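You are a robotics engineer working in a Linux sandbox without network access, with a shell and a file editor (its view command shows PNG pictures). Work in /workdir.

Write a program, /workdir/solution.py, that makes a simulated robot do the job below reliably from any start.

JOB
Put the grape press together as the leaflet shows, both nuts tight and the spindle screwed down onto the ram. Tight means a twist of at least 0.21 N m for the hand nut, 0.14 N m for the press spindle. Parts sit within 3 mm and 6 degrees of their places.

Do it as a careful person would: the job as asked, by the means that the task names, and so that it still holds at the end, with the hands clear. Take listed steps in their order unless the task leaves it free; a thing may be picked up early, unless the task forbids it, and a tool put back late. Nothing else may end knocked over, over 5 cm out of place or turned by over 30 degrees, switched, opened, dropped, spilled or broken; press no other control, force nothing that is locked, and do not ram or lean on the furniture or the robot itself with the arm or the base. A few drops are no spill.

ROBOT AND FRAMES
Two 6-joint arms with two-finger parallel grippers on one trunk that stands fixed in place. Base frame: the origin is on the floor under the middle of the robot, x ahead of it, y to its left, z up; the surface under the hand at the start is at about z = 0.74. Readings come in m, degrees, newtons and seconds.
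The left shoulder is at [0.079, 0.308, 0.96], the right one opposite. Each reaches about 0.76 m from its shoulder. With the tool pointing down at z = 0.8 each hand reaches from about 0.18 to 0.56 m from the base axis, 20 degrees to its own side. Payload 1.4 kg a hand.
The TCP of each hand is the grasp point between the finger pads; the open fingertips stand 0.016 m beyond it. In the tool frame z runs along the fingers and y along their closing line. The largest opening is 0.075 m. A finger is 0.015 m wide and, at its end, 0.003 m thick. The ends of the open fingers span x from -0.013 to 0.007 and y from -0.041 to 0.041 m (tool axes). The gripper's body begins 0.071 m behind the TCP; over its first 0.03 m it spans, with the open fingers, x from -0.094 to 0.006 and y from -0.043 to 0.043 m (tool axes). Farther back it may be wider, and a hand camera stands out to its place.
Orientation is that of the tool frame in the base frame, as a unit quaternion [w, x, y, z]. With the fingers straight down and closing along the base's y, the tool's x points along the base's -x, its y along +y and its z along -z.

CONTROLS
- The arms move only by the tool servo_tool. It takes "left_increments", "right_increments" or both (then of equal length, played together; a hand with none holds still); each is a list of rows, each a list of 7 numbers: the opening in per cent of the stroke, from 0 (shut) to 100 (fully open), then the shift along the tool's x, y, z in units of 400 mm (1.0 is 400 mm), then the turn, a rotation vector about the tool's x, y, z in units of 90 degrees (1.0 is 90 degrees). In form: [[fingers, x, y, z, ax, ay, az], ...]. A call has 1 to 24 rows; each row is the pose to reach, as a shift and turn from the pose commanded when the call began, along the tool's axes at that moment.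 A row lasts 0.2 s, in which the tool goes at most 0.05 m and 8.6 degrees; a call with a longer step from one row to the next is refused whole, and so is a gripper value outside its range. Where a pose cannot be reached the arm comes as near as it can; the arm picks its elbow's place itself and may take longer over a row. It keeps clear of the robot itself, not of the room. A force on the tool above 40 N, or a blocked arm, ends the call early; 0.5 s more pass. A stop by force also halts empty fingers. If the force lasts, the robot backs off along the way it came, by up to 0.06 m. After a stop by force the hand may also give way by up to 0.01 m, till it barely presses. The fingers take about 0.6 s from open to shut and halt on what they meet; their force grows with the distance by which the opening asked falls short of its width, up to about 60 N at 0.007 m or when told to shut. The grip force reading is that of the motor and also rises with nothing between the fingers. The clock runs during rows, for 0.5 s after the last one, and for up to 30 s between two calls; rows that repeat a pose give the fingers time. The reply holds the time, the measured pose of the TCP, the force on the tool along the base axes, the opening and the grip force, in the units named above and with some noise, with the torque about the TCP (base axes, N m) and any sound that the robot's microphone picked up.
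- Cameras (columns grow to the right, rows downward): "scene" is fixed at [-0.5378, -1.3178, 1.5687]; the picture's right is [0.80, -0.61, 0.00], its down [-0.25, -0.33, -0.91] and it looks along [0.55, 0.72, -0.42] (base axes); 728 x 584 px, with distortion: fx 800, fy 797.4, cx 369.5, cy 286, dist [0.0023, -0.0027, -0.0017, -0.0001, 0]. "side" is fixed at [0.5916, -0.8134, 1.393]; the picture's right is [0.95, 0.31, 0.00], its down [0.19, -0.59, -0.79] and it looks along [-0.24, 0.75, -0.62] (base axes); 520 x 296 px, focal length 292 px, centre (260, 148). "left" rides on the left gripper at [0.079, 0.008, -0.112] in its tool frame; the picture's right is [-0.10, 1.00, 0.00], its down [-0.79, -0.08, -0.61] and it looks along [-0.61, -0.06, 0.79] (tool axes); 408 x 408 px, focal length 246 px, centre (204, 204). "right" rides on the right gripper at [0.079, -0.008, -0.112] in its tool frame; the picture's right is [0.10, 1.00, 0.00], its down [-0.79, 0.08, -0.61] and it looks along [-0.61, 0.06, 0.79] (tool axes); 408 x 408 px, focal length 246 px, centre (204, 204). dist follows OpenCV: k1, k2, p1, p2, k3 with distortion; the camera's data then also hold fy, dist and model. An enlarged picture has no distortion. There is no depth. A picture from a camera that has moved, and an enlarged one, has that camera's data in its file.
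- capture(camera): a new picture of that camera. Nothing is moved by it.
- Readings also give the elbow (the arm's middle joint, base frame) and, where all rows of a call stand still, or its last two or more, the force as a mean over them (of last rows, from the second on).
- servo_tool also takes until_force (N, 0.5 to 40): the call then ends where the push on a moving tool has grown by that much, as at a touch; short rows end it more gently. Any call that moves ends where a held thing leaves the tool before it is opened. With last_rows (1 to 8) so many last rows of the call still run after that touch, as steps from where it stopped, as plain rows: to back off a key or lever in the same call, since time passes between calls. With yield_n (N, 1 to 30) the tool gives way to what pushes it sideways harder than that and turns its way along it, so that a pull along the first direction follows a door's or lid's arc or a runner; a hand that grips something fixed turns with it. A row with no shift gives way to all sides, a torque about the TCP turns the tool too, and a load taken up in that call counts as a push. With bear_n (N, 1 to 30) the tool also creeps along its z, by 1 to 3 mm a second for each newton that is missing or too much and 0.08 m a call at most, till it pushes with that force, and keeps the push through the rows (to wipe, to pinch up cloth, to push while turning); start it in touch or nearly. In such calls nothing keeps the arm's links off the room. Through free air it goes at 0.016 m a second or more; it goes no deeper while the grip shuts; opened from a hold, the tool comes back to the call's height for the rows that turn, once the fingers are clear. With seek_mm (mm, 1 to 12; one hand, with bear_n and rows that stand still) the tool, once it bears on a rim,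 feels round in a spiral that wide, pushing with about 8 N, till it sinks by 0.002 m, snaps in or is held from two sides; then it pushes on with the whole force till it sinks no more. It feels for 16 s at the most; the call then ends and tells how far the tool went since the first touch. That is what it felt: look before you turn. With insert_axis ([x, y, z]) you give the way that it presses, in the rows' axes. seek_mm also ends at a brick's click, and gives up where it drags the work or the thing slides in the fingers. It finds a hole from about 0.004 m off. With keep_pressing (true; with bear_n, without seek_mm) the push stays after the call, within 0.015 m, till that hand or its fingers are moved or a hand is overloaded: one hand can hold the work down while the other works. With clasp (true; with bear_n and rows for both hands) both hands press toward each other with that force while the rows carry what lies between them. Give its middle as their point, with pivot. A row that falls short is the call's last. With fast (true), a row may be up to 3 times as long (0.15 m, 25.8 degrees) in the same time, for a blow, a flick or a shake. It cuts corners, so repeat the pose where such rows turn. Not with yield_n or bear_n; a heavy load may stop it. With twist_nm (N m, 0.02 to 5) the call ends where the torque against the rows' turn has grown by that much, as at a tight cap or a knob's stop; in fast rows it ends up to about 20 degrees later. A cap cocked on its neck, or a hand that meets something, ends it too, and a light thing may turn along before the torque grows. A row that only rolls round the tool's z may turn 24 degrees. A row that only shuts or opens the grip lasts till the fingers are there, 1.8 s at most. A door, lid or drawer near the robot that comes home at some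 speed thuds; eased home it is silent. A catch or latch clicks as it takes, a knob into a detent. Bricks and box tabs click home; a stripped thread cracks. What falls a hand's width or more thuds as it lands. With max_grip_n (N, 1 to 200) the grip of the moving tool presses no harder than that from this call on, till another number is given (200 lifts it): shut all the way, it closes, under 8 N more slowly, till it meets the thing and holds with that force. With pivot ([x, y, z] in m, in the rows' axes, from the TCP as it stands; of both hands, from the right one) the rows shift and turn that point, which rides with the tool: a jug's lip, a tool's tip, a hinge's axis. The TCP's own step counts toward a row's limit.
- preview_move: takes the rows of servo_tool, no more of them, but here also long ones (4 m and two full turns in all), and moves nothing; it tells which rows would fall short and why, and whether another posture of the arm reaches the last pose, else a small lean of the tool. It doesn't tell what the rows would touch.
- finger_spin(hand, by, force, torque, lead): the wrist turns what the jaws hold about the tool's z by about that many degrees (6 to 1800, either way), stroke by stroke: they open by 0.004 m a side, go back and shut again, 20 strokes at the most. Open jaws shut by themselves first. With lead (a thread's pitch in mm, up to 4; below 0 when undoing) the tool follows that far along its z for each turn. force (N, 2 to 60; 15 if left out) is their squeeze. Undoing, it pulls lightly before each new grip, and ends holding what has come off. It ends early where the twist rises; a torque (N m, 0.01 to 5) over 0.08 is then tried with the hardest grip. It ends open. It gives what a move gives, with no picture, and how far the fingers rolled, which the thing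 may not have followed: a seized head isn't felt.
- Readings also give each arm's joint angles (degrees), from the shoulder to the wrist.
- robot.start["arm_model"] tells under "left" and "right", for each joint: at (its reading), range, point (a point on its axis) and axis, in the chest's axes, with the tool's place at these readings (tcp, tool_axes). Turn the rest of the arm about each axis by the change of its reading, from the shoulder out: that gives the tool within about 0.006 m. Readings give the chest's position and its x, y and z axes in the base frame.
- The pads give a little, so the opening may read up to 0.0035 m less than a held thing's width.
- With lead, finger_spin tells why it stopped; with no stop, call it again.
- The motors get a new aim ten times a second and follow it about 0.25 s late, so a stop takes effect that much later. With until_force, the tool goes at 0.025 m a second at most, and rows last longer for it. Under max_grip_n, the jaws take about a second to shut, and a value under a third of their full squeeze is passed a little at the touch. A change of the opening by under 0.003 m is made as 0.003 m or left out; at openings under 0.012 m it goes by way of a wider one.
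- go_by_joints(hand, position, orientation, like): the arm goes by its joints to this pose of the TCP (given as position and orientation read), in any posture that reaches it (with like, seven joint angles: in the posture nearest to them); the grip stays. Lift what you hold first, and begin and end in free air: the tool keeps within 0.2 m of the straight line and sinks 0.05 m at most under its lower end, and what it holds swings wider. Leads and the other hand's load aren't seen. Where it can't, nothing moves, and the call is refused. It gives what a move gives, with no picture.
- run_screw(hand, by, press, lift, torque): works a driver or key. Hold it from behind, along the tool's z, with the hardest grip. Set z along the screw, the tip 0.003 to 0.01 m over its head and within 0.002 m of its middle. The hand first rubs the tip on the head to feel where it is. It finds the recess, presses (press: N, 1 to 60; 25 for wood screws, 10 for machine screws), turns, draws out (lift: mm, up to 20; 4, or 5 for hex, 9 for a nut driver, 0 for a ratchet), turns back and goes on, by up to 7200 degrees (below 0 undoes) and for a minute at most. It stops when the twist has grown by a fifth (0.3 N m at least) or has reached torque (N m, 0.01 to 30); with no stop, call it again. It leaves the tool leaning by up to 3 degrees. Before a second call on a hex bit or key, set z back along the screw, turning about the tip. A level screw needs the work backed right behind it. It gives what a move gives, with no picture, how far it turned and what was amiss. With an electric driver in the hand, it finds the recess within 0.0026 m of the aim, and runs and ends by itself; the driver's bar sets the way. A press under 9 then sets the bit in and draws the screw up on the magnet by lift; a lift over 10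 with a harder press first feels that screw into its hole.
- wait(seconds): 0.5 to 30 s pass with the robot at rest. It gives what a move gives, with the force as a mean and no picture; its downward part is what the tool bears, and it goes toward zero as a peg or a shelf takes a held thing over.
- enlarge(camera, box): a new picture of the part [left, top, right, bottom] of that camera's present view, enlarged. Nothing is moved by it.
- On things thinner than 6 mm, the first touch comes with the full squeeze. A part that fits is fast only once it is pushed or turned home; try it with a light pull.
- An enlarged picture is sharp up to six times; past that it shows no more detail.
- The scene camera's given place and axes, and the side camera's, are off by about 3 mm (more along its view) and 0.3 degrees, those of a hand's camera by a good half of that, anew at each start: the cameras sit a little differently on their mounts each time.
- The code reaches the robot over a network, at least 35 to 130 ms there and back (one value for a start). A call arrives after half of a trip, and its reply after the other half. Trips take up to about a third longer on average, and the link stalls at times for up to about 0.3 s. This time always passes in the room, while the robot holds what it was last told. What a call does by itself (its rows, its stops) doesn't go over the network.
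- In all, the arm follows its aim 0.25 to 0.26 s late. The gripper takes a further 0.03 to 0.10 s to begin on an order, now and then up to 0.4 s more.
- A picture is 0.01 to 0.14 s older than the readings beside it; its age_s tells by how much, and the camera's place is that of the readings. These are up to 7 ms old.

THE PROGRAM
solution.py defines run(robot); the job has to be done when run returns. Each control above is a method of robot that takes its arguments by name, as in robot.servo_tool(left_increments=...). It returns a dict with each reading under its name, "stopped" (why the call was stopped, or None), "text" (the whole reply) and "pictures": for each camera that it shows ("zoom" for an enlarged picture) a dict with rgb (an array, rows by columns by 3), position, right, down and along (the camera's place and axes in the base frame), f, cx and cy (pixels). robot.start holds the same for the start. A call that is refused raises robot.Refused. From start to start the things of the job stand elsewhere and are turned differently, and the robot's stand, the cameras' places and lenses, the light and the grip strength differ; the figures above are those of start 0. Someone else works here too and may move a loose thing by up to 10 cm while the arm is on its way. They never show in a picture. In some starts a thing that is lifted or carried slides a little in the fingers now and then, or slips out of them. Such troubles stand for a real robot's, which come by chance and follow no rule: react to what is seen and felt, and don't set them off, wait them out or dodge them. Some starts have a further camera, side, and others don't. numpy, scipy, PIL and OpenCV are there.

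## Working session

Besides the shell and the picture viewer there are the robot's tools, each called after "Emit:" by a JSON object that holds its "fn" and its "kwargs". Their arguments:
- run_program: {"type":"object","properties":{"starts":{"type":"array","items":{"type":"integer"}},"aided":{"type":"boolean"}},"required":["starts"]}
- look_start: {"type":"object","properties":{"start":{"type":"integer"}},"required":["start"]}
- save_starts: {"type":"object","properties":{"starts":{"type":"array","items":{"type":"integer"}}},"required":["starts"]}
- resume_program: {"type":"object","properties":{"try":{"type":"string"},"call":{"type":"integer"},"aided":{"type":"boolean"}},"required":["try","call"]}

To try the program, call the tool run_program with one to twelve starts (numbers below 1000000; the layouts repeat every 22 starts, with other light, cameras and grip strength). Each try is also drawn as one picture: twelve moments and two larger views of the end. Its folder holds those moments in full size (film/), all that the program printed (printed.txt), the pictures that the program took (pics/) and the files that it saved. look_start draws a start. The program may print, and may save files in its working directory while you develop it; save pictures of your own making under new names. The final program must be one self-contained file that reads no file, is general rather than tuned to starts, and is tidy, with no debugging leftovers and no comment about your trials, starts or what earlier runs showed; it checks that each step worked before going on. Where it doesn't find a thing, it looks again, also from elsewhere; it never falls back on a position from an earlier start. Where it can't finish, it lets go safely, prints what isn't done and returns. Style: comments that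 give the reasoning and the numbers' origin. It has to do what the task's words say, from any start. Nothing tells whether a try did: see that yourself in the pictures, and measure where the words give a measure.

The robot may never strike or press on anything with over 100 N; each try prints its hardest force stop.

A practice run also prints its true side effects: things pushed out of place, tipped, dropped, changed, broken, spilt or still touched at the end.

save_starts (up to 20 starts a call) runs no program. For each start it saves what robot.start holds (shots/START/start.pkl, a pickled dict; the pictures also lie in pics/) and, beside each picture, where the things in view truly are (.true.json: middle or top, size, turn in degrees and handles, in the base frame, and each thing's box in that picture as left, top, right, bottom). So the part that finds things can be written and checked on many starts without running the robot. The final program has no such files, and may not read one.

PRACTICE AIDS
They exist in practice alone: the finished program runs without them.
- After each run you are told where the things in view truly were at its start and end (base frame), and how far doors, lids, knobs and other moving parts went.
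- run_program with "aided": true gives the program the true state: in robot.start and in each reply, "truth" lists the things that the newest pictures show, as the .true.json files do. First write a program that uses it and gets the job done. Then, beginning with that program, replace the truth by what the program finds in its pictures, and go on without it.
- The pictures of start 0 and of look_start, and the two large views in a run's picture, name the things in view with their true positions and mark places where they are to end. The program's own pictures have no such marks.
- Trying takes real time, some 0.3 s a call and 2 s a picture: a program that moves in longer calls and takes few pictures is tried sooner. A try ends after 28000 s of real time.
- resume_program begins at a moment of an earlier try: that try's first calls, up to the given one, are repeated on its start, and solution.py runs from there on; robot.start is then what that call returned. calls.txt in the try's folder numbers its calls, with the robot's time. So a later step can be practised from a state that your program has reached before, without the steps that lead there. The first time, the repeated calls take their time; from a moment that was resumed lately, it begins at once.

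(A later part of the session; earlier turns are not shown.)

```bash
cd /workdir; cat src/e_kinds.py src/h_plan.py
```

```text
# ---------------------------------------------------------------------------
# The kinds of things: how they lie on the table, and where the fingers can take them
# ---------------------------------------------------------------------------
TABLE = 0.74
UPRIGHT = np.eye(4)
LEANS = range(-50, 71, 10)
LEVEL = [side * lean for side in (-1, 1) for lean in range(50, 141, 15)]     # for a round part that lies on its side


def tipped(axis, degrees, height):
    """A way to lie: tipped about an axis, with the origin that many mm over the table."""
    return shift(0, 0, height * MM) @ turn(axis * degrees * DEG)


class Grip:
    """A pose of the tool in a part's frame, with the part's width there."""

    def __init__(self, pose, width, cost=0.0, square=None):
        self.pose, self.width, self.cost, self.square = pose, width, cost, square or self

    @cached_property
    def makeshifts(self):
        """The same grip a little askew or shallower, for tight spots. Shutting the fingers squares the part up."""
        grips = []
        for tip, cant, twist, back in itertools.product((0, 5), (0, -12, 12, -22, 22), (0, -15, 15, -30, 30), (0, 3)):
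            askew = turn(Z * twist * DEG) @ turn(np.array([cant, -tip, 0]) * DEG, Z * 8 * MM)
            back += abs(cant) * DEG * self.width / MM / 3
            grips.append(Grip(self.pose @ askew @ shift(0, 0, -back * MM), self.width + (abs(cant) + abs(twist) / 2) / 8 * MM,
                              self.cost + (abs(cant) + abs(twist)) / 8 + back / 4, self))
        return grips


def grips(point, yaw, leans, depth, width, cost=0.0):
    """Grips with the pads on either side of `point` (mm), which lies `depth` beyond the TCP.

    The tool leans about its closing line, which gains reach. Leaning backward costs more: it puts the
    fingers between the camera and the part's lower end.
    """
    return [Grip(placed(*np.array(point) * MM, yaw * DEG) @ turn(Y * (180 - lean) * DEG) @ shift(0, 0, -depth * MM),
                 width * MM, cost + min(abs(lean), 90) * (0.01 if lean > 0 else 0.04)) for lean in leans]


class Kind:
    """`period` is the turn about its z (degrees) after which it looks the same; 0 for a smooth round thing.

    `rests` are the ways it usually lies, `falls` those after a fall. It may be set down in the first few of
    them, at the costs given in `wobbles`.
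    `mass` (kg) is reckoned from how far it makes the arm sag.
    """

    def __init__(self, name, shape, count, period, mass=0.0, rests=(UPRIGHT,), falls=(), grips=(), wobbles=(0,)):
        self.name, self.shape, self.count, self.period, self.mass = name, shape, count, period, mass
        self.rests, self.falls, self.grips, self.wobbles = list(rests), list(falls), grips, wobbles
        self.round = period < 90
        self.turns = spins(2, np.arange(0, 360, 15 if self.round else period) * DEG)    # all as good as each other
        self.stuff = int(np.bincount(shape.stuff, TELLING[shape.stuff]).argmax())

    def lying(self, step, rests):
        """Its poses on the table, `step` degrees apart, each with its middle over the origin."""
        poses = []
        for rest in rests:
            standing = abs(rest[2, 2]) > 0.99
            yaws = np.arange(0, max(self.period, 1) if standing else 360, step)
            rolls = (0, self.period / 2) if self.round and self.period and not standing else (0,)
            for yaw, roll in itertools.product(yaws, rolls):
                pose = turn(Z * yaw * DEG) @ rest @ turn(Z * roll * DEG)
                poses.append(shift(*-apply(pose, self.shape.middle)[:2], TABLE) @ pose)
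        return poses

    @cached_property
    def tumbles(self):
        """Its poses at any slant, some 22 degrees apart, each with its middle at the origin."""
        poses = []
        for tilt in np.linspace(0, math.pi, 9):
            for yaw in np.linspace(0, math.tau, max(1, round(16 * math.sin(tilt))), endpoint=False):
                rolls = [0] if self.round else np.arange(0, self.period, 22.5) * DEG
                poses += [turn(Z * yaw) @ turn(Y * tilt) @ turn(Z * roll) @ shift(*-self.shape.middle) for roll in rolls]
        return poses

    def stance(self, pose):
        """The pose with a round thing's roll taken out, so that its y lies level."""
        if not self.round:
            return pose
        axis, T = pose[:3, 2], pose.copy()
        T[:3, 1] = unit(np.cross(axis, X) if abs(axis[2]) > 0.9 else np.cross(Z, axis))
        T[:3, 0] = np.cross(T[:3, 1], axis)
        return T


# The grips keep the fingertips 3 mm or more over what the part stands on, at any lean.
PAN = Kind("pan", pan_shape(), 1, 360,
           grips=[g for x in (-ROD_X, ROD_X) for yaw in range(0, 360, 20) for g in grips((x, 0, 65), yaw, (50, 60), 0, 10)])
LEAFLET = Kind("leaflet", leaflet_shape(), 1, 360, rests=[tipped(X, 60, 5)])
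HOLDER = Kind("parts holder", holder_shape(), 1, 360)
TUBE_STAND = Kind("spacer holder", tube_stand_shape(), 1, 180)
LADEN_STAND = tube_stand_shape(laden=True)      # white on a pale table, it is easier to spot by its tubes
DISH = Kind("strainer dish", dish_shape(), 1, 0, 0.06,
            grips=[g for y in (-53.5, 53.5) for g in grips((0, y, 13), 0, LEANS[4:], 10, 3)])
SIEVE = sieve_shape()
HALF = Kind("basket half", half_shape(), 2, 360, 0.17, falls=[tipped(Y, 90, 66.3), tipped(Y, -90, -1.4)], wobbles=(0, 2, 2),
            # The more upright the tool, the farther back along the curved wall its pads come to bear.
            grips=[g for stave in range(-60, 61, 20) for side in (-1, 1) for lean in LEANS[4:11]
                   for g in grips(61 * radial(stave) + Z * 75, stave + side * min(96.5 - lean / 5, 96), [lean], 4, 8, abs(stave) / 60)]
            + [g for y in (-71, 71) for yaw in (0, 180) for g in grips((EYE_X, y, 72), yaw, LEANS[6:], 6, 29, 4)]
            # For a half that lies down: an end stave by its free edge, or a stave by the very end of it.
            + [g for end in (-1, 1) for side, leans in ((-end, (-60, -90, -120)), (end, (90, 120)))
               for g in grips(61.7 * radial(80 * end) + Z * 38, 80 * end - 90 * side, leans, 9, 8, 2)]
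            + [g for stave in (-60, -40, 40, 60) for side in (-90, 90) for z, lean in ((81, 60), (4, -120))
               for g in grips(61.7 * radial(stave) + Z * z, stave + side, [lean], 6, 8, 2)])
STAPLE = Kind("staple", staple_shape(), 2, 180, 0.03, [UPRIGHT, tipped(X, 90, 6)], wobbles=(7, 0.5),
              grips=grips((0, 0, 31.5), 90, range(-30, 31, 10), 9.5, 32) + grips((0, 0, 34), 0, LEANS, 10, 12, 0.5)
              + [g for side in (-1, 1) for g in grips((0, -2.5 * side, 31.5), 90, side * np.arange(40, 131, 10), 11, 32)]
              + grips((0, 0, 37.7), 0, LEANS[5:], 10, 12, 1.5))
RAM = Kind("ram", ram_shape(), 1, 0, 0.12, falls=[tipped(Y, 111, 50.8)], wobbles=(0, 1),
           grips=grips((0, 0, 88), 0, LEANS, 4, 30) + grips((0, 0, 85), 0, LEVEL, 6, 30, 2))
TUBE = Kind("spacer tube", tube_shape(), 2, 0, 0.05, falls=[tipped(Y, 90, 9.5)], wobbles=(1, 2),
            grips=grips((0, 0, 100), 0, LEANS, 4, 19) + grips((0, 0, 80), 0, LEANS, 4, 19, 0.7)
            + grips((0, 0, 85), 0, LEVEL, 10, 19, 2))
BAR = Kind("crossbar", bar_shape(), 1, 180, 0.2,
           grips=[g for x in (0, -20, 20, -40, 40, -60, 60) for g in grips((x, 0, 15), 0, LEANS[1:10], 5, 30, abs(x) / 15)])
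NUT = Kind("nut", nut_shape(), 2, 45, 0.02, falls=[tipped(Y, 90, 16), tipped(X, 180, NUT_HEIGHT)], wobbles=(0, 3),
           grips=grips((0, 0, 11.5), 0, LEANS, 10, 31) + grips((0, 0, 9), 0, [*LEVEL, -170, -150, 150, 170], 11, 31, 2))
SPINDLE = Kind("spindle", spindle_shape(), 1, 60, 0.07, [tipped(Y, 73, 5), tipped(X, 180, SPINDLE_LENGTH), UPRIGHT],
               wobbles=(0, 3, 12), grips=grips((0, 0, 74.5), 0, range(-110, 131, 10), 6, 48)
               + [g for z in (25, 42) for side in (-1, 1) for g in grips((0, 0, z), 0, side * np.arange(50, 141, 10), 10, 11, 1)])
# Large things first: once they are known, their pieces can't be taken for small ones.
KINDS = PAN, LEAFLET, HALF, RAM, BAR, HOLDER, DISH, TUBE_STAND, TUBE, SPINDLE, NUT, STAPLE


# ---------------------------------------------------------------------------
# Planning: which hand takes a part how, where it changes grip, and how the arm gets there
# ---------------------------------------------------------------------------
ROOM = 20 * MM          # kept on the way
STRAY = 40 * MM         # how far the soft arm may swing off its path at full speed; slower, it strays that much less
GAP = 12 * MM           # how much wider than a part the fingers open
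REACH_IN = 32 * MM      # from this far back the fingers go in straight
REGRIP = 2.5            # the cost of setting a part down and taking it up again


class Surroundings:
    """All that an arm has to keep clear of, leaving out the things in `but`."""

    def __init__(self, world, hand, but=()):
        self.hand = hand
        self.solids = [world.trunk] + [(thing.shape, thing.pose) for thing in world.known(but) if not thing.held]
        other = next(h for h in world.hands if h is not hand)
        self.other = [balls[FINGERS:] for balls in other.arm.balls(other.q, other.arm.opening)]

    def balls(self, q, opening):
        """The arm's balls; those of body and links, which were measured more coarsely, are made larger."""
        centres, radii = self.hand.arm.balls(q, opening)
        return centres, radii + np.where(np.arange(len(radii)) < FINGERS, 0, radii / 5)

    @staticmethod
    def distance(centres, radii, solids, most=1.5 * ROOM):
        """The least distance of each set of balls from the solids, up to `most`."""
        least = np.full(centres.shape[:-1], most)
        radii = np.broadcast_to(radii, least.shape)
        for shape, pose in solids:
            local = apply(inv(pose), centres)
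            near = np.maximum(shape.bounds[0] - local, local - shape.bounds[1]).max(axis=-1) < radii + least
            least[near] = np.minimum(least[near], shape.distance(local[near]) - radii[near])
        return least.min(axis=-1)

    def clearance(self, q, opening, held=None, most=1.5 * ROOM):
        """How far the arm and what it holds are from everything else, for a stack of postures."""
        centres, radii = self.balls(q, opening)
        apart = (lengths(centres[:, FINGERS:, None] - self.other[0]) - self.other[1]).min(axis=-1) - radii[FINGERS:]
        if held:
            T = self.hand.arm.tool(q) @ held.local
            centres = np.concatenate([centres, held.shape.skin @ T[:, :3, :3].swapaxes(1, 2) + T[:, None, :3, 3]], axis=1)
            radii = np.r_[radii, np.zeros(len(held.shape.skin))]
        return np.minimum.reduce([self.distance(centres, radii, self.solids, most), apart.min(axis=-1), self.hand.arm.folded(q),
                                  (centres[..., 2] - radii).min(axis=-1) - TABLE])

    def opening(self, tool, width):
        """The opening that gives the fingers the most room on their way in to a pose."""
        q = self.hand.arm.joints(np.array([tool @ shift(0, 0, -back) for back in np.linspace(0, REACH_IN, 5)]))
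        openings = np.minimum(width + GAP * np.array([0.7, 1, 1.3, 1.6, 2]), STROKE)
        rooms = [self.distance(*(part[..., :FINGERS, :] if part.ndim > 1 else part[:FINGERS] for part in self.balls(q, opening)),
                               self.solids).min() - opening / 20 for opening in openings]
        return openings[np.argmax(rooms)]

    def exposure(self, points):
        """What it would cost to lose a part there: more from higher up, over other things, and toward the trunk."""
        crowd = sum(np.exp(-(lengths((points - apply(pose, shape.middle))[..., :2]) / (0.7 * shape.radius + 0.03)) ** 2)
                    for shape, pose in self.solids[1:])
        return (points[..., 2] - TABLE) / 0.1 + crowd + 3 * ramp(points[..., 0], 0.24, 0.17)

    def detours(self, ends):
        """Postures round the way between two others: with the arm drawn back, and with the tool higher or aside."""
        arm, between = self.hand.arm, np.linspace(*ends, 5)
        raised = [q + np.array([0, -back, fold, back - fold - tip, 0, 0]) * DEG
                  for q in between[::2] for back in (6, 14, 28, 45) for fold in (-12, 5, 25) for tip in (0, 20)]
        tools = arm.tool(between)
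        low, high = sorted(tools[[0, -1], 2, 3])
        asides = [0 * X] + [(0.12 if heading % 90 else 0.07) * radial(heading) for heading in range(0, 360, 45)]
        aside = arm.joints(np.array([shift(*way + Z * (height - T[2, 3])) @ T for T in tools for way in asides
                                     for height in (low + 0.015, (low + high) / 2 + 0.03, high + 0.015, high + 0.08)]))
        return np.vstack([np.clip(raised, LOWEST + 3 * DEG, HIGHEST - 3 * DEG), aside[slack(aside) > 5 * DEG]])

    def path(self, goal, opening, held=None):
        """Postures to go through from the present one to the goal. Parts are carried low and over the bare table."""
        arm, ends = self.hand.arm, np.array([self.hand.q, goal])
        nodes = np.vstack([ends, self.detours(ends)])
        tight, places = self.clearance(ends, opening, held), arm.tool(ends)[:, :3, 3]

        def clear(q, room):
            # Next to its ends the way may be as narrow as they are.
            away = lengths(arm.tool(q)[:, None, :3, 3] - places)
            return self.clearance(q, opening, held) > np.minimum(room, (tight - 1.5 * MM + 0.15 * away).min(axis=1))

        for room in (ROOM, ROOM / 2):
            free = nodes[clear(nodes, room)]
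            apart = lengths((free[:, None] - free) * [1, 1, 1, 0.6, 0.5, 0.3])
            costs = apart + 0.2
            if held:
                middles = (arm.tool(free) @ held.local)[:, :3] @ np.r_[held.shape.middle, 1]
                legs = middles - middles[:, None]
                costs += 1.2 * lengths(legs) * sum(self.exposure(middles[:, None] + share * legs) for share in (0.125, 0.375, 0.625, 0.875))
            tried = set()
            while len(tried) < 800:
                total, before = shortest_path(costs, indices=0, return_predecessors=True)
                if total[1] == np.inf:
                    break
                way = [1]
                while way[0]:
                    way.insert(0, before[way[0]])
                legs = [leg for leg in zip(way, way[1:]) if leg not in tried]
                if not legs:
                    return list(free[way[1:]])
                i, j = legs[0]
                tried.add((i, j))
                if not clear(np.linspace(free[i], free[j], 3 + int(norm(free[j] - free[i]) / (2.5 * DEG))), room).all():
                    costs[i, j] = costs[j, i] = np.inf
                    # Legs that begin and end near these two postures are likely to be blocked as well.
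                    alike = np.outer(*np.exp(-(apart[[i, j]] / 0.35) ** 2))
                    costs += 0.8 * (alike + alike.T)
        raise Trouble(f"the {arm.side} arm finds no clear way")

    def paced(self, start, goal, opening, held):
        """Runs of postures a row apart, one run to a call: easing in and out, and slower where there is less room."""
        q = np.linspace(start, goal, 41)
        steps = row_lengths(self.hand.arm.tool(q))
        room = self.clearance((q[1:] + q[:-1]) / 2, opening, held, 2.5 * STRAY)
        along = np.cumsum(steps) - steps / 2
        # The pace changes by 0.12 of the full speed from row to row; it is down well before a narrow spot.
        paces = np.r_[np.clip(room / (2.5 * STRAY), 0.18, 0.6 if held else 0.9), 0.15, 0.15]
        paces = np.sqrt(paces ** 2 + 0.24 * np.abs(along[:, None] - np.r_[along, 0, steps.sum()])).min(axis=1)
        times = np.r_[0, np.cumsum(steps / paces + 1e-6)]
        if times[-1] > MOST_ROWS - 3:
            middle = q[np.searchsorted(times, times[-1] / 2)]
            return self.paced(start, middle, opening, held) + self.paced(middle, goal, opening, held)
        shares = np.interp(np.linspace(0, times[-1], math.ceil(times[-1]) + 1)[1:], times, np.linspace(0, 1, 41))
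        return [start + shares[:, None] * (goal - start)]


class Planner:
    def __init__(self, world):
        self.world = world

    def rate(self, hand, thing, place, grips, roughly=False, spare=1.0, planned=()):
        """The cost of each grip on the thing at a place, for each of its equal turns; inf where it won't do.

        `roughly` asks only whether the arm reaches; `spare` scales the margins asked for; `planned` are
        places to count as filled.
        """
        tools = place.pose @ thing.kind.turns @ np.array([grip.pose for grip in grips])[:, None]
        # The pads are to lie beside the part, not over and under it; only a half's wall stands that far off the table.
        askew = np.abs(tools[..., 2, 1])
        costs = np.where(askew < (0.8 if thing.kind is HALF else 0.6), 4 * askew + [[grip.cost] for grip in grips], np.inf)
        fit = np.nonzero(costs < np.inf)
        # The empty hand comes and goes along its fingers, the part along the place's way.
        poses = [tools[fit] @ shift(0, 0, -back) for back in ((0,) if roughly else (0, 0.4 * REACH_IN, REACH_IN))]
        poses += [shift(*stop) @ tools[fit] for stop in place.way[:1 if roughly else None]]
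        q = hand.arm.joints(np.stack(poses, axis=1))
        loose = slack(q - hand.offset).min(axis=1)
        # A stretched arm is softer, and a wrist bent far sideways follows less well.
        stretch = ramp(q[:, 0, 2], 75 * DEG, LOWEST[2]) + (q[:, 0, 4] / HIGHEST[4]) ** 2
        own = np.where(loose > spare * 2.5 * DEG, stretch + 2 * ramp(loose, 14 * DEG, 2.5 * DEG) ** 2, np.inf)
        if not roughly:
            around = Surroundings(self.world, hand, [thing])
            around.solids += [(other.kind.shape, other.pose) for other in planned]
            widths = np.array([grip.width for grip in grips])[fit[0]]
            for width in set(widths):
                some = (widths == width) & (own < np.inf)
                centres, radii = around.balls(q[some], width + GAP)
                room = np.minimum(around.distance(centres, radii, around.solids), hand.arm.folded(q[some])).min(axis=1, initial=1)
                # The open fingers also have to get past the part itself, which looks the same at every turn.
                itself = around.distance(centres[:, :3], radii, [(thing.shape, place.pose)]).min(axis=1, initial=1)
                # A lean that is a little off takes the camera and the body much farther off than the fingers.
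                table = (centres[:, 0, :, 2] - radii - 6 * MM * (np.arange(len(radii)) >= FINGERS)).min(axis=1, initial=1) - TABLE
                own[some] += np.where(np.minimum.reduce([room, itself, table]) > (spare - 0.5) * 3 * MM,
                                      3 * ramp(room, 14 * MM, 0) ** 2 + 2 * ramp(itself, 4.5 * MM, 1.5 * MM), np.inf)
            own += 6 * self.world.behind_trunk(hand, poses[2], apply(place.pose, thing.shape.middle))
            if place.owner:
                landmarks = apply(place.owner.root.pose, place.owner.root.shape.skin[:60])
                own += 2 * ramp(self.world.cameras[hand].shows(shift(*place.way[-1]) @ tools[fit], landmarks), 0.15, 0)
        if place.guided and thing.kind is SPINDLE:
            # From above, its knob hides its tip.
            eyes = (inv(place.pose) @ tools[fit] @ self.world.cameras[hand].local)[:, :3, 3]
            own += 5 * ramp(unit(eyes)[:, 2], math.cos(29 * DEG), math.cos(17 * DEG))
        costs[fit] += own
        # What has failed here before is shunned: that hand a little, and that very grip more.
        failed = [grip for who, grip, spot in thing.setbacks if who is hand and norm(spot - place.pose[:3, 3]) < 0.06]
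        return costs + [[len(failed) + 2.5 * failed.count(grip.square)] for grip in grips]

    def spare_places(self, thing):
        """Where the thing can be set down between grips: in its holder, or on the table amid the things' places."""
        kind, others = thing.kind, self.world.known([thing])
        places = [rack for rack in self.world.racks
                  if rack.kind is kind and rack.owner.known and self.world.sitter(rack) in (None, thing)]
        points = np.vstack(self.world.trodden + [apply(other.pose, other.shape.skin) for other in self.world.known() if not other.held])
        table = cv2.convexHull(points[points[:, 2] < TABLE + 0.03, :2].astype(np.float32))
        cells = np.array([(x, y, 0) for x in np.arange(0.22, 0.66, 0.035) for y in np.arange(-0.45, 0.75, 0.035)
                          if cv2.pointPolygonTest(table, (float(x), float(y)), True) > 0.6 * kind.shape.radius])
        solids = [(other.shape, other.pose) for other in others]
        for rest, wobble in zip(kind.rests + kind.falls, kind.wobbles):
            for pose in kind.lying(30, [rest]):
                room = Surroundings.distance(apply(pose, kind.shape.skin[:60]) + cells[:, None], 0, solids)
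                places += [Socket(None, kind, shift(*cell) @ pose, wobble=wobble) for cell in cells[room > ROOM]]
        if thing.held and not thing.home.owner and Surroundings.distance(apply(thing.home.pose, kind.shape.skin), 0, solids) > 0:
            places.append(thing.home)
        return places

    def haven(self, thing):
        """The nearest spare place in which the hand can set down what it holds, else the one that it came from."""
        places = sorted(self.spare_places(thing), key=lambda place: norm(gap(thing.pose, place.pose)[:3]) + place.wobble)
        return next((place for place in places if self.rate(thing.parent, thing, place, [thing.grip], spare=0.4).min() < np.inf),
                    thing.home)

    def takes(self, thing, spare):
        """For each hand and grip: the cost of taking the thing where it is, and the Grip to go in with."""
        place, grips, found = thing.place, thing.kind.grips, []
        for hand in self.world.hands:
            found += zip(self.rate(hand, thing, place, grips, spare=spare).min(axis=1), grips)
        if min(cost for cost, _ in found) > 4:
            for k, (hand, grip) in enumerate(itertools.product(self.world.hands, grips)):
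                costs = self.rate(hand, thing, place, grip.makeshifts, spare=0.6 * spare).min(axis=1) + 1
                if costs.min() < found[k][0]:
                    found[k] = costs.min(), grip.makeshifts[costs.argmin()]
        return found

    def route(self, thing, goal, spare=1.0):
        """The first leg of the best way to the goal: the hand, its Grip, the place to go to, and the whole cost."""
        kind, hands = thing.kind, self.world.hands
        holds = list(itertools.product(hands, kind.grips))
        if thing.held:
            first = [(np.inf, None)] * len(holds) + [(0, thing.grip)]
            holds.append((thing.parent, thing.grip))
        else:
            first = self.takes(thing, spare)

        def row(place, roughly):
            costs = [self.rate(hand, thing, place, kind.grips, roughly, spare).min(axis=1) for hand in hands]
            if thing.held:
                # A part that is in the hand already is worth narrower margins.
                costs.append(self.rate(thing.parent, thing, place, [holds[-1][1]], roughly, 0.4 * spare).min(axis=1))
            detour = sum(norm((place.pose - end.pose)[:2, 3]) for end in (thing, goal)) - norm((thing.pose - goal.pose)[:2, 3])
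            return np.concatenate(costs) + (place is not goal) * (REGRIP + place.wobble + 1.5 * detour) / 2

        taking = np.array([cost for cost, _ in first])
        places, costs = [goal], row(goal, False)[None]
        if (taking + costs[0]).min() > taking.min() + costs[0].min() + REGRIP or np.isinf(taking + costs[0]).all():
            places += self.spare_places(thing)
            costs = np.array([costs[0]] + [row(place, True) for place in places[1:]])
        # Places are checked for room only once the best way leads through them.
        checked = np.arange(len(places)) == 0
        while True:
            onward, steps = np.where(np.arange(len(places)) == 0, 0, np.inf), []
            for _ in range(3):
                totals = costs + onward[:, None]
                by_hold = totals.min(axis=0)
                steps.append((totals.argmin(axis=0), (costs + by_hold).argmin(axis=1)))
                onward[1:] = (costs + by_hold).min(axis=1)[1:]
            hold, total = (taking + by_hold).argmin(), (taking + by_hold).min()
            if total == np.inf:
                raise Trouble(f"no hand gets the {kind.name} to its place")
            way = [steps[-1][0][hold]]
            for next_place, next_hold in steps[-2::-1]:
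                way.append(next_place[next_hold[way[-1]]] if way[-1] else 0)
            if checked[way].all():
                return holds[hold][0], first[hold][1], places[way[0]], total
            for k in way:
                if not checked[k]:
                    costs[k], checked[k] = row(places[k], False), True
            # The longer the search, the more an unchecked place has to promise.
            costs[~checked] += 0.01

    def strokes(self, thing, thread):
        """The hand, the Grip and the turns to go through, clockwise, that screw a knob down in few and easy strokes."""
        kind, options = thing.kind, []
        wide = [Grip(grip.pose, min(grip.width + GAP, STROKE - GAP), grip.cost) for grip in kind.grips
                if grip.width > 0.03 and grip.pose[2, 2] < -0.3]
        ends = [Socket(None, kind, kind.stance(pose), [(0, 0, 0)]) for pose in (thing.pose, thread.pose)]
        for hand in self.world.hands:
            costs = np.maximum(*[self.rate(hand, thing, place, wide) for place in ends])
            for (grip, row), first, count in itertools.product(zip(wide, costs), range(len(kind.turns)), range(3, 14)):
                run = first - np.arange(count)
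                options.append((row[run].mean() + 12 / (count - 1), hand, grip, run * math.tau / len(kind.turns)))
        cost, *best = min(options, key=lambda option: option[0])
        if cost == np.inf:
            raise Trouble(f"no hand can turn the {kind.name}")
        return best
```

```bash
cd /workdir; cat src/i_work.py
```

```text
# ---------------------------------------------------------------------------
# What a hand can do
# ---------------------------------------------------------------------------
FULL_GRIP = 200         # as max_grip_n, no limit
WRIST_FRICTION = 0.08   # N m; the most that the twist reads while a knob turns freely
CREEP = 3.6 * MM        # a step in tight spots
# How the tool has to stand for a spot to be in the middle of the picture's free part: the spot's distance
# from the shoulder, the tool's distance, its height and its lean. The tallest thing's top is at 1.0 m.
VANTAGE = np.array([[0.15, 0.18, 1.0, -8], [0.2, 0.2, 1.0, -3], [0.37, 0.29, 1.02, 10], [0.555, 0.38, 1.05, 22],
                    [0.67, 0.47, 1.05, 25]])
PARKED = 62, 0.2, 1.03, 10
TUG = 25 * MM           # how far the pan's rod is drawn at a time


def dragged(pose, rod, drawn):
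    """The pan's pose once a rod has been drawn aside. A plate of this size swings about a point half as far beyond its middle."""
    lever = (rod - pose[:3, 3]) * (X + Y) * 1.5
    return shift(*drawn) @ turn(np.cross(lever, drawn) / (lever @ lever), rod) @ pose


class Worker:
    def __init__(self, world, planner, hand):
        self.world, self.planner, self.hand, self.arm = world, planner, hand, hand.arm
        self.parked = False
        self.gripped = 0        # the opening with which the part in the hand was taken

    @property
    def held(self):
        return next((thing for thing in self.world.known() if thing.parent is self.hand), None)

    # --- moving

    def joints(self, poses):
        """What the joints read when the tool truly is at these poses."""
        q = self.arm.joints(np.array(poses)) - self.hand.offset
        if slack(q).min() < -2 * DEG:
            raise Trouble(f"the {self.arm.side} arm doesn't reach")
        self.parked = False
        return q

    def slide(self, T, step=10 * MM):
        """Takes the tool straight to a pose, by `step` a row. It strays by a few mm."""
        way = gap(self.hand.pose, T)
        count = math.ceil(max(norm(way[:3]), 0.15 * norm(way[3:]), 1e-6) / step)
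        self.arm.follow(self.joints([nudged(self.hand.pose, way * (k + 1) / count) for k in range(count)]))

    def creep(self, T, way):
        """Takes the tool from `way` off a pose to that pose, in steps that each correct the last.

        Returns how far it is left behind. The arm is soft, so if something is in the way the tool just
        lags, pushing with about a newton for every 3 mm; what is then learnt of its friction is void.
        """
        learnt, lag = (self.arm.band.copy(), self.arm.band_doubt.copy()), 0
        for share in np.linspace(1, 0, math.ceil(norm(way) / CREEP) + 1)[1:]:
            self.arm.step(self.joints(shift(*way * share) @ T))
            lag = gap(T, self.hand.pose)[:3] @ unit(way)
            if lag > share * norm(way) + 1.6 * CREEP:
                break
        self.arm.band, self.arm.band_doubt = learnt
        return lag

    def settle(self, T, within, tip=(0, 0, 0)):
        self.arm.settle(self.joints(T), within, tip)

    def travel(self, q):
        around, load = Surroundings(self.world, self.hand), (max(self.arm.opening, self.arm.width), self.held)
        self.parked = False
        for via in around.path(q, *load):
            for run in around.paced(self.hand.q, via, *load):
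                self.arm.follow(run - self.hand.offset)

    def roomy(self, T, thing=None):
        """The nearest pose over T, straight up or up toward the shoulder, with room to come and go and the thing in sight."""
        inward = unit((self.arm.base - T[:3, 3]) * (X + Y))
        around, best = Surroundings(self.world, self.hand), []
        for way in (Z, Z + 0.5 * inward, Z + 1.5 * inward):
            rises = np.arange(0, 0.12, 0.008) / norm(way)
            poses = np.array([shift(*way * rise) @ T for rise in rises])
            q = self.arm.joints(poses)
            room = around.clearance(q, max(self.arm.opening, self.arm.width), self.held)
            reached = slack(q - self.hand.offset) > min(2 * DEG, slack(q[0] - self.hand.offset) - DEG)
            passable = np.minimum.accumulate(reached & (room > min(room[0], 5 * MM) - 1.5 * MM))
            merit = np.minimum(room, ROOM) - 0.05 * rises * norm(way) ** 2
            merit += [ROOM * (not thing or self.world.in_sight(self.hand, pose, thing)) for pose in poses]
            best += zip(merit[passable], poses[passable])
        return max(best, key=lambda entry: entry[0])[1]

    def rise(self):
        T = self.roomy(self.hand.pose)
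        if norm(gap(self.hand.pose, T)) > 4 * MM:
            self.slide(T)

    def retreat(self):
        """Gets the hand out of wherever a step has failed, and checks that it still holds its part."""
        self.arm.relax()
        if self.held:
            self.arm.fingers(0)
            if self.arm.opening < self.gripped / 2:
                self.world.lose(self.held)
                self.arm.carry(0)
        elif self.arm.width == 0:
            self.arm.fingers(self.arm.opening + GAP)
        if not self.held and Surroundings(self.world, self.hand).clearance(self.hand.q[None], self.arm.opening)[0] < ROOM / 2:
            self.slide(self.hand.pose @ shift(0, 0, -REACH_IN), 7 * MM)
        self.rise()

    def posture(self, heading, distance, height, lean):
        yaw = self.arm.sign * heading * DEG
        place = self.arm.base[:2] + distance * radial(yaw / DEG)[:2]
        return self.arm.joints(placed(*place, height, yaw) @ turn(Y * (180 - lean) * DEG))

    def park(self):
        if not self.parked:
            self.rise()
            self.travel(self.posture(*PARKED))
            self.parked = True

    # --- looking

    def scout(self, spot):
        """Looks at a spot on the table for the things that are missing."""
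        x, y, _ = spot - self.arm.base
        heading = np.clip(self.arm.sign * math.atan2(y, x) / DEG, -65, 125)
        if not self.held:
            self.arm.width = 10 * MM
        self.rise()
        self.travel(self.posture(heading, *(np.interp(math.hypot(x, y), VANTAGE[:, 0], row) for row in VANTAGE.T[1:])))
        self.world.look(self.hand)
        self.world.search(self.hand)

    def glance(self, thing, place=None, margin=0.012):
        """Measures a thing closely, and with it what it is to be put on. True if the thing was seen."""
        points = apply(thing.pose, thing.shape.skin)
        base = [other for other in self.world.known([thing]) if place and place.owner and other.root is place.owner.root]
        if place and place.guided:
            points = np.vstack([points, points - Z * 0.02])
        return thing in self.world.look(self.hand, base + [thing], np.vstack([points + margin, points - margin]))

    def study(self, thing, place=None):
        """A glance that has to show where the thing is."""
        world = self.world
        seen = self.glance(thing, place)
        for swing in (12, 35):
            if not seen and thing.held:
                # It may have slid, or swung about the line between the pads.
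                world.belief.loosen(thing, along_own(thing.pose, spread((4, 1, 4), (3, swing, 3)), self.hand.pose))
                seen = self.glance(thing, place, 0.025)
        if not seen:
            if thing.known and not thing.held:
                world.lose(thing)
            raise Trouble(f"the {thing.kind.name} isn't seen where it should be")
        # Its place may be out of the picture, as long as other things there tell where it is.
        if place and place.owner and not (place.owner.known and world.doubt(thing, place.owner) < 4 * MM):
            raise Trouble(f"the {place.owner.kind.name} isn't seen where it should be")

    # --- taking and putting

    def best_turn(self, thing, place, grip):
        costs = self.planner.rate(self.hand, thing, place, [grip], spare=0.15)[0]
        if costs.min() == np.inf:
            raise Trouble(f"no room for the hand at the {thing.kind.name}")
        return thing.kind.turns[costs.argmin()]

    def reach_for(self, thing, grip, spin):
        """Brings the open fingers round a thing. `spin` is the one of its equal turns to take it by."""
        def target(back):
            return thing.place.pose @ spin @ grip.pose @ shift(0, 0, -back)

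        planned, known = target(0), self.world.known()
        self.arm.width = Surroundings(self.world, self.hand).opening(planned, grip.width)
        self.travel(self.arm.joints(self.roomy(target(REACH_IN), thing)))
        self.study(thing)
        if len(self.world.known()) < len(known) or norm(gap(planned, target(0)) * [1, 1, 1, 0.1, 0.1, 0.1]) > 20 * MM:
            raise Trouble("something has been moved")
        if Surroundings(self.world, self.hand, [thing]).clearance(self.arm.joints(target(0)[None]), self.arm.width) < -2 * MM:
            raise Trouble(f"no room for the hand at the {thing.kind.name}")
        self.slide(target(REACH_IN))
        self.settle(target(REACH_IN), 1.5 * MM)
        # Where the thing is hidden from here, the things that hide it tell where it is.
        (self.study if self.world.in_sight(self.hand, self.hand.pose, thing) else self.glance)(thing)
        self.settle(target(REACH_IN), 2 * MM)
        self.slide(target(0), 5 * MM)
        self.settle(target(0), 1.2 * MM)

    def pick(self, thing, grip):
        place = thing.place
        spin = self.best_turn(thing, place, grip)
        self.reach_for(thing, grip, spin)
        self.arm.fingers(0, max_grip_n=FULL_GRIP)
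        if abs(self.arm.opening - grip.square.width + 1.5 * MM) > 5 * MM:
            self.let_go(grip.width)
            if not thing.socket:
                self.world.lose(thing)
            raise Trouble(f"the fingers didn't shut on the {thing.kind.name} as they should")
        self.world.grasp(self.hand, thing, grip.square)
        self.gripped = self.arm.opening
        start = self.hand.pose
        for stop in place.way[::-1] if place.owner and not place.guided else place.way[:1]:
            self.slide(shift(*stop) @ start, 8 * MM)
        self.rise()
        self.glance(thing)

    def let_go(self, width):
        """Opens the fingers and draws them back."""
        self.arm.carry(0)
        self.arm.relax()
        self.arm.fingers(width + GAP)
        self.slide(self.hand.pose @ shift(0, 0, -REACH_IN), 7 * MM)

    def put(self, thing, place, upset=lambda: False):
        """Takes what the hand holds to a place and leaves it there, unless the pictures show the press `upset`."""
        spin = self.best_turn(thing, place, thing.grip)

        def target(stop):
            return shift(*stop) @ place.pose @ spin @ thing.grip.pose

        def line_up(stop, within):
            for _ in range(4):
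                self.study(thing, place)
                if upset():
                    raise Trouble("a part has been pushed out of its place")
                off = gap(self.hand.pose @ inv(thing.grip.pose), shift(*stop) @ place.pose @ spin)
                if max(norm(off[:2]), abs(off[2]) / 2, thing.shape.radius * abs(off[5]), 0.04 * norm(off[3:])) < within:
                    break
                self.settle(target(stop), 0.8 * within, thing.local[:3, 3])
                # Over a short way the readings are as good as another look.
                if norm(off[:3]) < 3 * within:
                    break

        def go_in(aside):
            last = None
            for stop, within in zip(place.way, place.stops[:, 2]):
                stop = stop + aside
                if last is None or norm(last - stop) > 15 * MM:
                    self.slide(target(stop), 8 * MM)
                    self.settle(target(stop), within, thing.local[:3, 3])
                elif self.creep(target(stop), last - stop) > CREEP:
                    return False
                line_up(stop, within)
                last = stop
            # Whatever a part could catch on is over 10 mm high, but for the spindle's hole, which is 8 mm deep.
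            return self.lower(target(aside), last - aside, (4 if thing.kind is SPINDLE else 6) * MM)

        self.travel(self.arm.joints(self.roomy(target(place.way[0]))))
        self.study(thing, place)
        # What the pictures say may be off, most of all along the line of sight, so later tries aim a little aside.
        sight = unit(gap(self.world.cameras[self.hand].pose, place.pose)[:3] * (X + Y))
        asides = np.array([(0, 0), (0, 0), (1.5, 0), (-1.5, 0), (0, 1.2), (0, -1.2), (3, 0), (-3, 0)]) * MM
        for aside in asides @ [sight, np.cross(Z, sight)] if place.guided else np.zeros((3, 3)):
            if go_in(aside):
                break
            self.slide(shift(0, 0, 8 * MM) @ self.hand.pose, 4 * MM)
        else:
            self.slide(target(place.way[0]), 8 * MM)
            raise Trouble(f"the {thing.kind.name} doesn't go down into its place")
        width = thing.grip.width
        self.world.release(thing, place)
        self.let_go(width)
        self.study(thing, place)
        self.world.bed(thing, place)
        self.rise()

    def lower(self, T, way, short):
        """Lowers a part from `way` over its seat until it stands on it. False if it is held up over `short` above."""
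        height = norm(way)
        if height > 25 * MM:
            if self.creep(shift(*way - Z * 3 * CREEP) @ T, Z * 3 * CREEP) > 1.3 * CREEP:
                return False
            # From here on the rod leads it.
            for height in np.linspace(height - 3 * CREEP, 5 * MM, 2 + int(height / 0.05))[1:]:
                self.slide(shift(*unit(way) * height) @ T, 6 * MM)
                if gap(T, self.hand.pose)[2] > height + 10 * MM:
                    return False
        # Pushed farther than this, the soft wrist would slide the part aside.
        beyond = 1 * MM
        return self.creep(shift(0, 0, -beyond) @ T, unit(way) * (height + beyond)) < beyond + short

    def tug(self, pan, grip, way):
        """Draws the pan a little that way by one of its rods."""
        self.reach_for(pan, grip, UPRIGHT)
        self.clutch(pan, FULL_GRIP)
        start, drawn, force = self.hand.pose, 0 * Z, 3
        # The pan slides at some 10 N. The joints are commanded as far ahead as that force bends them, so that
        # it acts along the table and a little upward, and doesn't press the pan down.
        while norm(drawn) < TUG and force < 22:
            q = self.joints(shift(*drawn + way * CREEP) @ start)
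            bend = (way + 0.2 * Z) * force @ self.arm.jacobian(q)[:3] / STIFFNESS
            self.arm.send(self.arm.rows_through([self.arm.lead([q])[-1] + bend]))
            before, drawn = drawn, gap(start, self.hand.pose)[:3] * (X + Y)
            force += 2 * ((drawn - before) @ way < CREEP / 2)
        pan.local = dragged(pan.local, start[:3, 3], drawn)
        self.world.belief.loosen(pan, pan.play(5, 4))
        self.let_go(grip.width)
        self.study(pan)
        self.rise()

    def clutch(self, thing, force):
        """Shuts the fingers on a thing that stays where it is."""
        self.arm.fingers(0, max_grip_n=force)
        if abs(self.arm.opening - thing.kind.grips[0].width) > 4 * MM:
            raise Trouble(f"the fingers didn't shut on the {thing.kind.name} as they should")

    # --- screwing

    def screw(self, thing, thread, grip, angles):
        """Turns a knob down its thread in strokes through `angles`, until it is tight."""
        def poses(angles):
            top, left = thing.place.pose, max(0, thread.miss(thing)[2])
            sunk = np.clip(thread.pitch * (angles[0] - angles) / math.tau, 0, left)
            axis = placed(*thread.pose[:2, 3], top[2, 3], yaw_of(top))
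            return [axis @ placed(0, 0, -down, angle) @ grip.pose for down, angle in zip(sunk, angles)]

        def stiff(path):
            # The pads' friction is about 1, so they slip at half as much again as the twist that is asked for.
            self.clutch(thing, max(6, 1.5 * thread.torque / thing.kind.grips[0].width))
            return self.arm.follow(self.joints(path[1:]), twist_nm=0.3) or self.arm.torque[2] > 1.5 * WRIST_FRICTION

        def tight(path):
            # A grip of several times that doesn't creep, so at rest the reading tells the twist, to within the wrist's friction.
            self.clutch(thing, 6.7 * thread.torque / thing.kind.grips[0].width)
            for T in path[1:]:
                self.arm.follow(self.joints([T]))
                if self.arm.torque[2] > 1.6 * thread.torque + WRIST_FRICTION:
                    return True
            return False

        self.reach_for(thing, grip, turn(Z * angles[0]))
        turns = max(0, thread.miss(thing)[2]) / thread.pitch
        down = False
        for stroke in range(int(1.5 * turns * math.tau / (angles[0] - angles[-1])) + 6):
            run = angles[0] - np.arange(0, 40, 2.5) * DEG if down else angles
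            path = poses(run)
            thread.tight, down = (tight(path), False) if down else (False, stiff(path))
            reached = np.argmin([norm(gap(T, self.hand.pose)[3:]) for T in path])
            thing.local = thing.local @ placed(0, 0, gap(path[0], path[reached])[2], run[reached] - run[0])
            self.world.belief.loosen(thing, spread((0.1, 0.1, 0.3 * thread.pitch / MM), (0.1, 0.1, 20)))
            thread.start.local = shift(0, 0, thread.miss(thing)[2]) @ thread.local
            if thread.tight:
                break
            self.arm.relax()
            self.arm.fingers(grip.width + GAP)
            self.arm.follow(self.joints(poses(run[reached::-1])))
            if stroke % 3 == 2 and self.glance(thing, thread):
                down |= thread.miss(thing)[2] < 0.2 * MM
            self.settle(poses(angles)[0], (1.2 if down else 2.5) * MM)
        self.let_go(grip.width)
        self.glance(thing, thread)
        self.rise()
        thread.tight = thread.tight and thread.miss(thing)[2] < 3 * MM
        if not thread.tight:
            raise Trouble(f"the {thing.kind.name} doesn't get tight on its seat")
```

```bash
cd /workdir; cat src/j_job.py
```

```text
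# ---------------------------------------------------------------------------
# The job
# ---------------------------------------------------------------------------
BAR_SEAT = FLOOR + TUBE_LENGTH
NUT_SEAT = BAR_SEAT + BAR_HEIGHT
RAM_TOP = FLOOR + DISH_FLOOR + RAM_HEIGHT
NUT_START, SPINDLE_START = 155, 139     # how far they slide down before their threads catch
GRACE = 1.8 * MM                        # for parts that were put right: later pictures show them less closely
TRIES = 14


class EyePair(Socket):
    """A staple's place follows the two eyes as they truly stand."""

    def __init__(self, pan, halves, side):
        super().__init__(pan, STAPLE, shift(0, side * EYE_Y * MM, (FLOOR + EYE_TOP - LEG) * MM), over(LEG), True)
        self.halves = halves

    @property
    def pose(self):
        if any(half.parent is not self.owner for half in self.halves):
            return super().pose
        both = np.array([(EYE_X, y, EYE_TOP - LEG) for y in (-EYE_Y, EYE_Y)]) * MM
        eyes = np.vstack([apply(inv(self.owner.pose) @ half.pose, both) for half in self.halves])
        first, second = sorted(eyes[np.argsort(lengths(eyes - self.local[:3, 3]))[:2]].tolist())
        (x, y, _), (dx, dy, _) = np.add(first, second) / 2, np.subtract(second, first)
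        return self.owner.pose @ placed(x, y, self.local[2, 3], math.atan2(dy, dx))


class Thread(Socket):
    """Where a knob is when it is tight. `start` is the place that it is screwed down from."""

    def __init__(self, owner, kind, x, tight, caught, top, pitch, torque):
        super().__init__(owner, kind, shift(x * MM, 0, tight * MM), guided=True)
        self.start = Socket(owner, kind, shift(x * MM, 0, caught * MM), over(top - caught), True)
        self.pitch, self.torque, self.tight = pitch * MM, torque, False


def leaflet_steps(world):
    """The places in the press, in the leaflet's order. Those of one step may be filled in any order."""
    pan, bar, sides = world.one(PAN), world.one(BAR), (-1, 1)

    def on_pan(kind, x, z, stops, guided=False, yaw=0):
        return Socket(pan, kind, placed(x * MM, 0, z * MM, yaw), stops, guided)

    # A half has 2 to 3 mm of room between the dish (17 mm high) and the pan's ring (11.6 mm). It comes
    # down a little to the outside, clear of the dish and the other half, and moves in over the ring.
    sideways = (12, 95, 4), (12, 27, 2), (12, 14.5, 2), (0, 14.5, 1), (0, 2, 0.9)
    return [[on_pan(DISH, 0, FLOOR, [(0, 25, 4), (0, 11, 2.5), (0, 2, 0.8)])],
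            [on_pan(HALF, 0, FLOOR, sideways, yaw=yaw) for yaw in (0, math.pi)],
            [EyePair(pan, world.all(HALF), side) for side in sides],
            [on_pan(RAM, 0, FLOOR + DISH_FLOOR, [(0, 92, 2.5), (0, 26, 2), (0, 16.5, 1.3), (0, 2, 0.9)])],
            [on_pan(TUBE, side * ROD_X, FLOOR, over(ROD_TOP - FLOOR), True) for side in sides],
            [on_pan(BAR, 0, BAR_SEAT, over(ROD_TOP - BAR_SEAT), True)],
            [Thread(pan, NUT, side * ROD_X, NUT_SEAT, NUT_START, ROD_TOP, 1.25, 0.21) for side in sides],
            [Thread(bar, SPINDLE, 0, RAM_TOP - BAR_SEAT, SPINDLE_START - BAR_SEAT, BAR_HEIGHT, 3, 0.14)]]


# Where to look for things: headings outward from each shoulder (degrees) and distances. The second round fills the gaps.
LOOKOUTS = ([(-25, 0.25), (-60, 0.33), (-45, 0.55), (-8, 0.55), (30, 0.5), (25, 0.28)],
            [(70, 0.25), (110, 0.25), (68, 0.52), (12, 0.67), (10, 0.4), (-28, 0.67), (-30, 0.4), (-62, 0.5), (-45, 0.15), (0, 0.15)])


class Job:
    def __init__(self, robot):
        self.world = World(robot)
        self.planner = Planner(self.world)
        self.workers = {hand: Worker(self.world, self.planner, hand) for hand in self.world.hands}
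        self.steps = leaflet_steps(self.world)
        self.puts = collections.Counter()
        self.pan_spots = []
        self.steps_done = 0

    def worker(self, hand):
        """The hand's Worker, once the other arm is out of its way."""
        for other in self.workers.values():
            if other.hand is not hand:
                other.park()
        return self.workers[hand]

    def survey(self, kinds):
        """Looks at one spot after another until all things of these kinds are found. Leads come first."""
        world, visited = self.world, []
        wanted = [thing for kind in kinds for thing in world.all(kind)]
        spots = [(hand, hand.arm.base + distance * radial(hand.arm.sign * heading))
                 for lookouts in LOOKOUTS for hand in world.hands for heading, distance in lookouts]
        if world.leads:
            spots.sort(key=lambda entry: min(norm((entry[1] - lead)[:2]) for lead in world.leads))
        while spots and not all(thing.known for thing in wanted):
            while world.leads:
                lead = world.leads.pop()
                if len(visited) < 40 and all(norm((lead - spot)[:2]) > 0.07 for spot in visited):
                    spots.insert(0, (min(world.hands, key=lambda hand: norm(lead - hand.arm.base)), lead))
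            hand, spot = spots.pop(0)
            world.lenient = len(visited) >= 2 * len(LOOKOUTS[0]) + 4
            world.thorough |= len(visited) >= 2 * len(LOOKOUTS[0])
            visited.append(spot)
            self.worker(hand).scout(spot)
        if all(thing.known for thing in world.things):
            world.leads.clear()

    def seated(self, goal, grace=0):
        """Whether a part sits in the place, with a margin to the 3 mm allowed that narrows with each try."""
        thing = self.world.sitter(goal)
        if not thing:
            return False
        miss = goal.miss(thing)
        aside = (adjoint(shift(*-thing.shape.middle * (X + Y))) @ miss)[:2]
        allowed = (2 + 0.5 * max(self.puts[goal] - 1, 0) + 2 * goal.guided) * MM + grace
        return (max(norm(aside), abs(miss[5]) * thing.shape.radius * (not goal.guided)) < allowed
                and miss[2] < 5 * MM and norm(miss[3:5]) < (5 + 3 * goal.guided) * DEG)

    def fill(self, goal):
        """Brings a part to its place in the press."""
        if goal not in self.world.sockets:
            self.world.sockets.append(goal)
        for _ in range(14):
            if self.seated(goal):
                return
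            sitter = self.world.sitter(goal)
            loose = [thing for thing in self.world.all(goal.kind) if thing.known and thing.root is not goal.owner.root]
            things = [sitter] if sitter else [thing for thing in loose if thing.held] or loose
            if any(thing.held and thing not in things for thing in self.world.things):
                self.clear_hands()
            routes = []
            for spare, thing in itertools.product((1, 0.5), things):
                with contextlib.suppress(Trouble):
                    routes.append((*self.planner.route(thing, goal, spare), thing))
                if routes and thing is things[-1]:
                    break
            if not routes:
                raise Trouble(f"no {goal.kind.name} can be brought to its place")
            hand, grip, place, _, thing = min(routes, key=lambda route: route[3])
            worker = self.worker(hand)
            # It counts as a setback until it has worked.
            thing.setbacks.append((hand, grip.square, (place if thing.held else thing).pose[:3, 3]))
            if thing.held:
                worker.put(thing, place, self.upset)
                self.puts[place] += 1
            else:
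                worker.pick(thing, grip)
            thing.setbacks.pop()
        raise Trouble(f"the {goal.kind.name} doesn't stay in its place")

    def best_tug(self):
        """The hand, Grip and way of the tug that eases the hard places in the press the most; None if none helps."""
        world, pan, stands = self.world, self.world.one(PAN), self.world.one(PAN).local
        places = [goal.start for step in self.steps for goal in step]

        def hardness(k):
            # Within easy reach no place costs over 3. Round parts let the tool lean for reach, and get by with more.
            kind = places[k].kind
            cost = min(self.planner.rate(hand, world.one(kind), places[k], kind.grips, planned=places[:k]).min() for hand in world.hands)
            return np.clip(cost - (6 if kind.round else 3.5), 0, 10)

        hard, best = [k for k in range(len(places)) if hardness(k)], None
        least = sum(map(hardness, hard))
        others = [world.trunk] + [(thing.shape, thing.pose) for thing in world.known([pan])]
        for side in (-1, 1) if hard else ():
            grips = [grip for grip in PAN.grips if grip.pose[0, 3] * side > 0]
            costs = np.array([self.planner.rate(hand, pan, pan.place, grips)[:, 0] for hand in world.hands])
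            hand, grip = np.unravel_index(costs.argmin(), costs.shape)
            # The pan is pulled, not pushed: pushed, it would swing to either side.
            for heading in range(-70, 71, 35) if costs.min() < np.inf else ():
                way = stands[:3, :3] @ radial(heading) * side
                pan.local = dragged(stands, apply(stands, X * side * ROD_X * MM), way * TUG)
                left = sum(map(hardness, hard)) + abs(heading) / 1000
                if left < least and Surroundings.distance(apply(pan.local, pan.shape.skin), 0, others) > 3 * MM:
                    least, best = left, (world.hands[hand], grips[grip], way)
                pan.local = stands
        return best

    def place_pan(self):
        """Draws the pan a little aside if a place in the press is too far from the arms or too close to the trunk."""
        pan = self.world.one(PAN)
        # After two tugs at the most, the pan is within 45 mm and 20 degrees of where it stood.
        while len(self.pan_spots) < 2 and all(norm(pan.pose[:3, 3] - spot) < 18 * MM for spot in self.pan_spots):
            tug = self.best_tug()
            if not tug:
                break
            self.pan_spots.append(pan.pose[:3, 3])
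            self.worker(tug[0]).tug(pan, *tug[1:])

    def done(self, goal, grace=0):
        return goal.tight if isinstance(goal, Thread) else self.seated(goal, grace)

    def upset(self):
        """Whether a part of the step before has been pushed off its place, while nothing is on top of it yet."""
        before, step = ([[]] + self.steps)[self.steps_done:][:2]
        return not (any(self.world.sitter(goal.start) for goal in step) or all(self.done(goal, GRACE) for goal in before))

    def complete(self, goal):
        self.survey([goal.kind])
        if goal.kind is DISH and not any(worker.held for worker in self.workers.values()):
            self.place_pan()
        self.fill(goal.start)
        if isinstance(goal, Thread):
            thing = self.world.sitter(goal.start)
            hand, grip, angles = self.planner.strokes(thing, goal)
            self.worker(hand).screw(thing, goal, grip, angles)

    def advance(self):
        """Sees to one place. Of two, the farther comes first, so that no part is in the arm's way."""
        self.survey([PAN])
        if not self.world.one(PAN).known:
            raise Trouble("the pan isn't found")
        self.steps_done -= self.upset()
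        waiting = [goal for goal in self.steps[self.steps_done] if not self.done(goal)]
        if waiting:
            self.complete(max(waiting, key=lambda goal: apply(goal.pose, goal.kind.shape.middle)[0]))
        else:
            self.steps_done += 1

    def persist(self, action, *arguments, tries=TRIES):
        """Tries an action until it works. Returns what went wrong last if it never does."""
        reason = None
        for _ in range(tries):
            try:
                for worker in self.workers.values():
                    if reason and not worker.parked:
                        worker.retreat()
                return action(*arguments)
            except (Trouble, self.world.robot.Refused) as trouble:
                reason = str(trouble)
        return reason

    def clear_hands(self):
        """Sets down what a hand still holds, and parks both arms."""
        for hand, worker in self.workers.items():
            if worker.held:
                self.worker(hand).put(worker.held, self.planner.haven(worker.held))
        for worker in self.workers.values():
            worker.park()

    def assemble(self):
        """Returns why it had to stop, or None."""
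        self.persist(self.clear_hands)
        self.persist(self.survey, KINDS, tries=3)
        # Twelve places and eight steps, and as much again for parts that have to be put back.
        for _ in range(40):
            reason = self.persist(self.advance)
            if reason or self.steps_done == len(self.steps):
                return reason
        return "the parts don't stay in their places"


def run(robot):
    job = Job(robot)
    reason = job.assemble() or "it has left its place since it was put in"
    job.persist(job.clear_hands, tries=3)
    undone = [goal.kind.name for step in job.steps for goal in step if not job.done(goal, GRACE)]
    if undone:
        print(f"Not done: {', '.join(undone)}; {reason}.")
    else:
        print("The press is put together, with the nuts and the spindle tight.")
```

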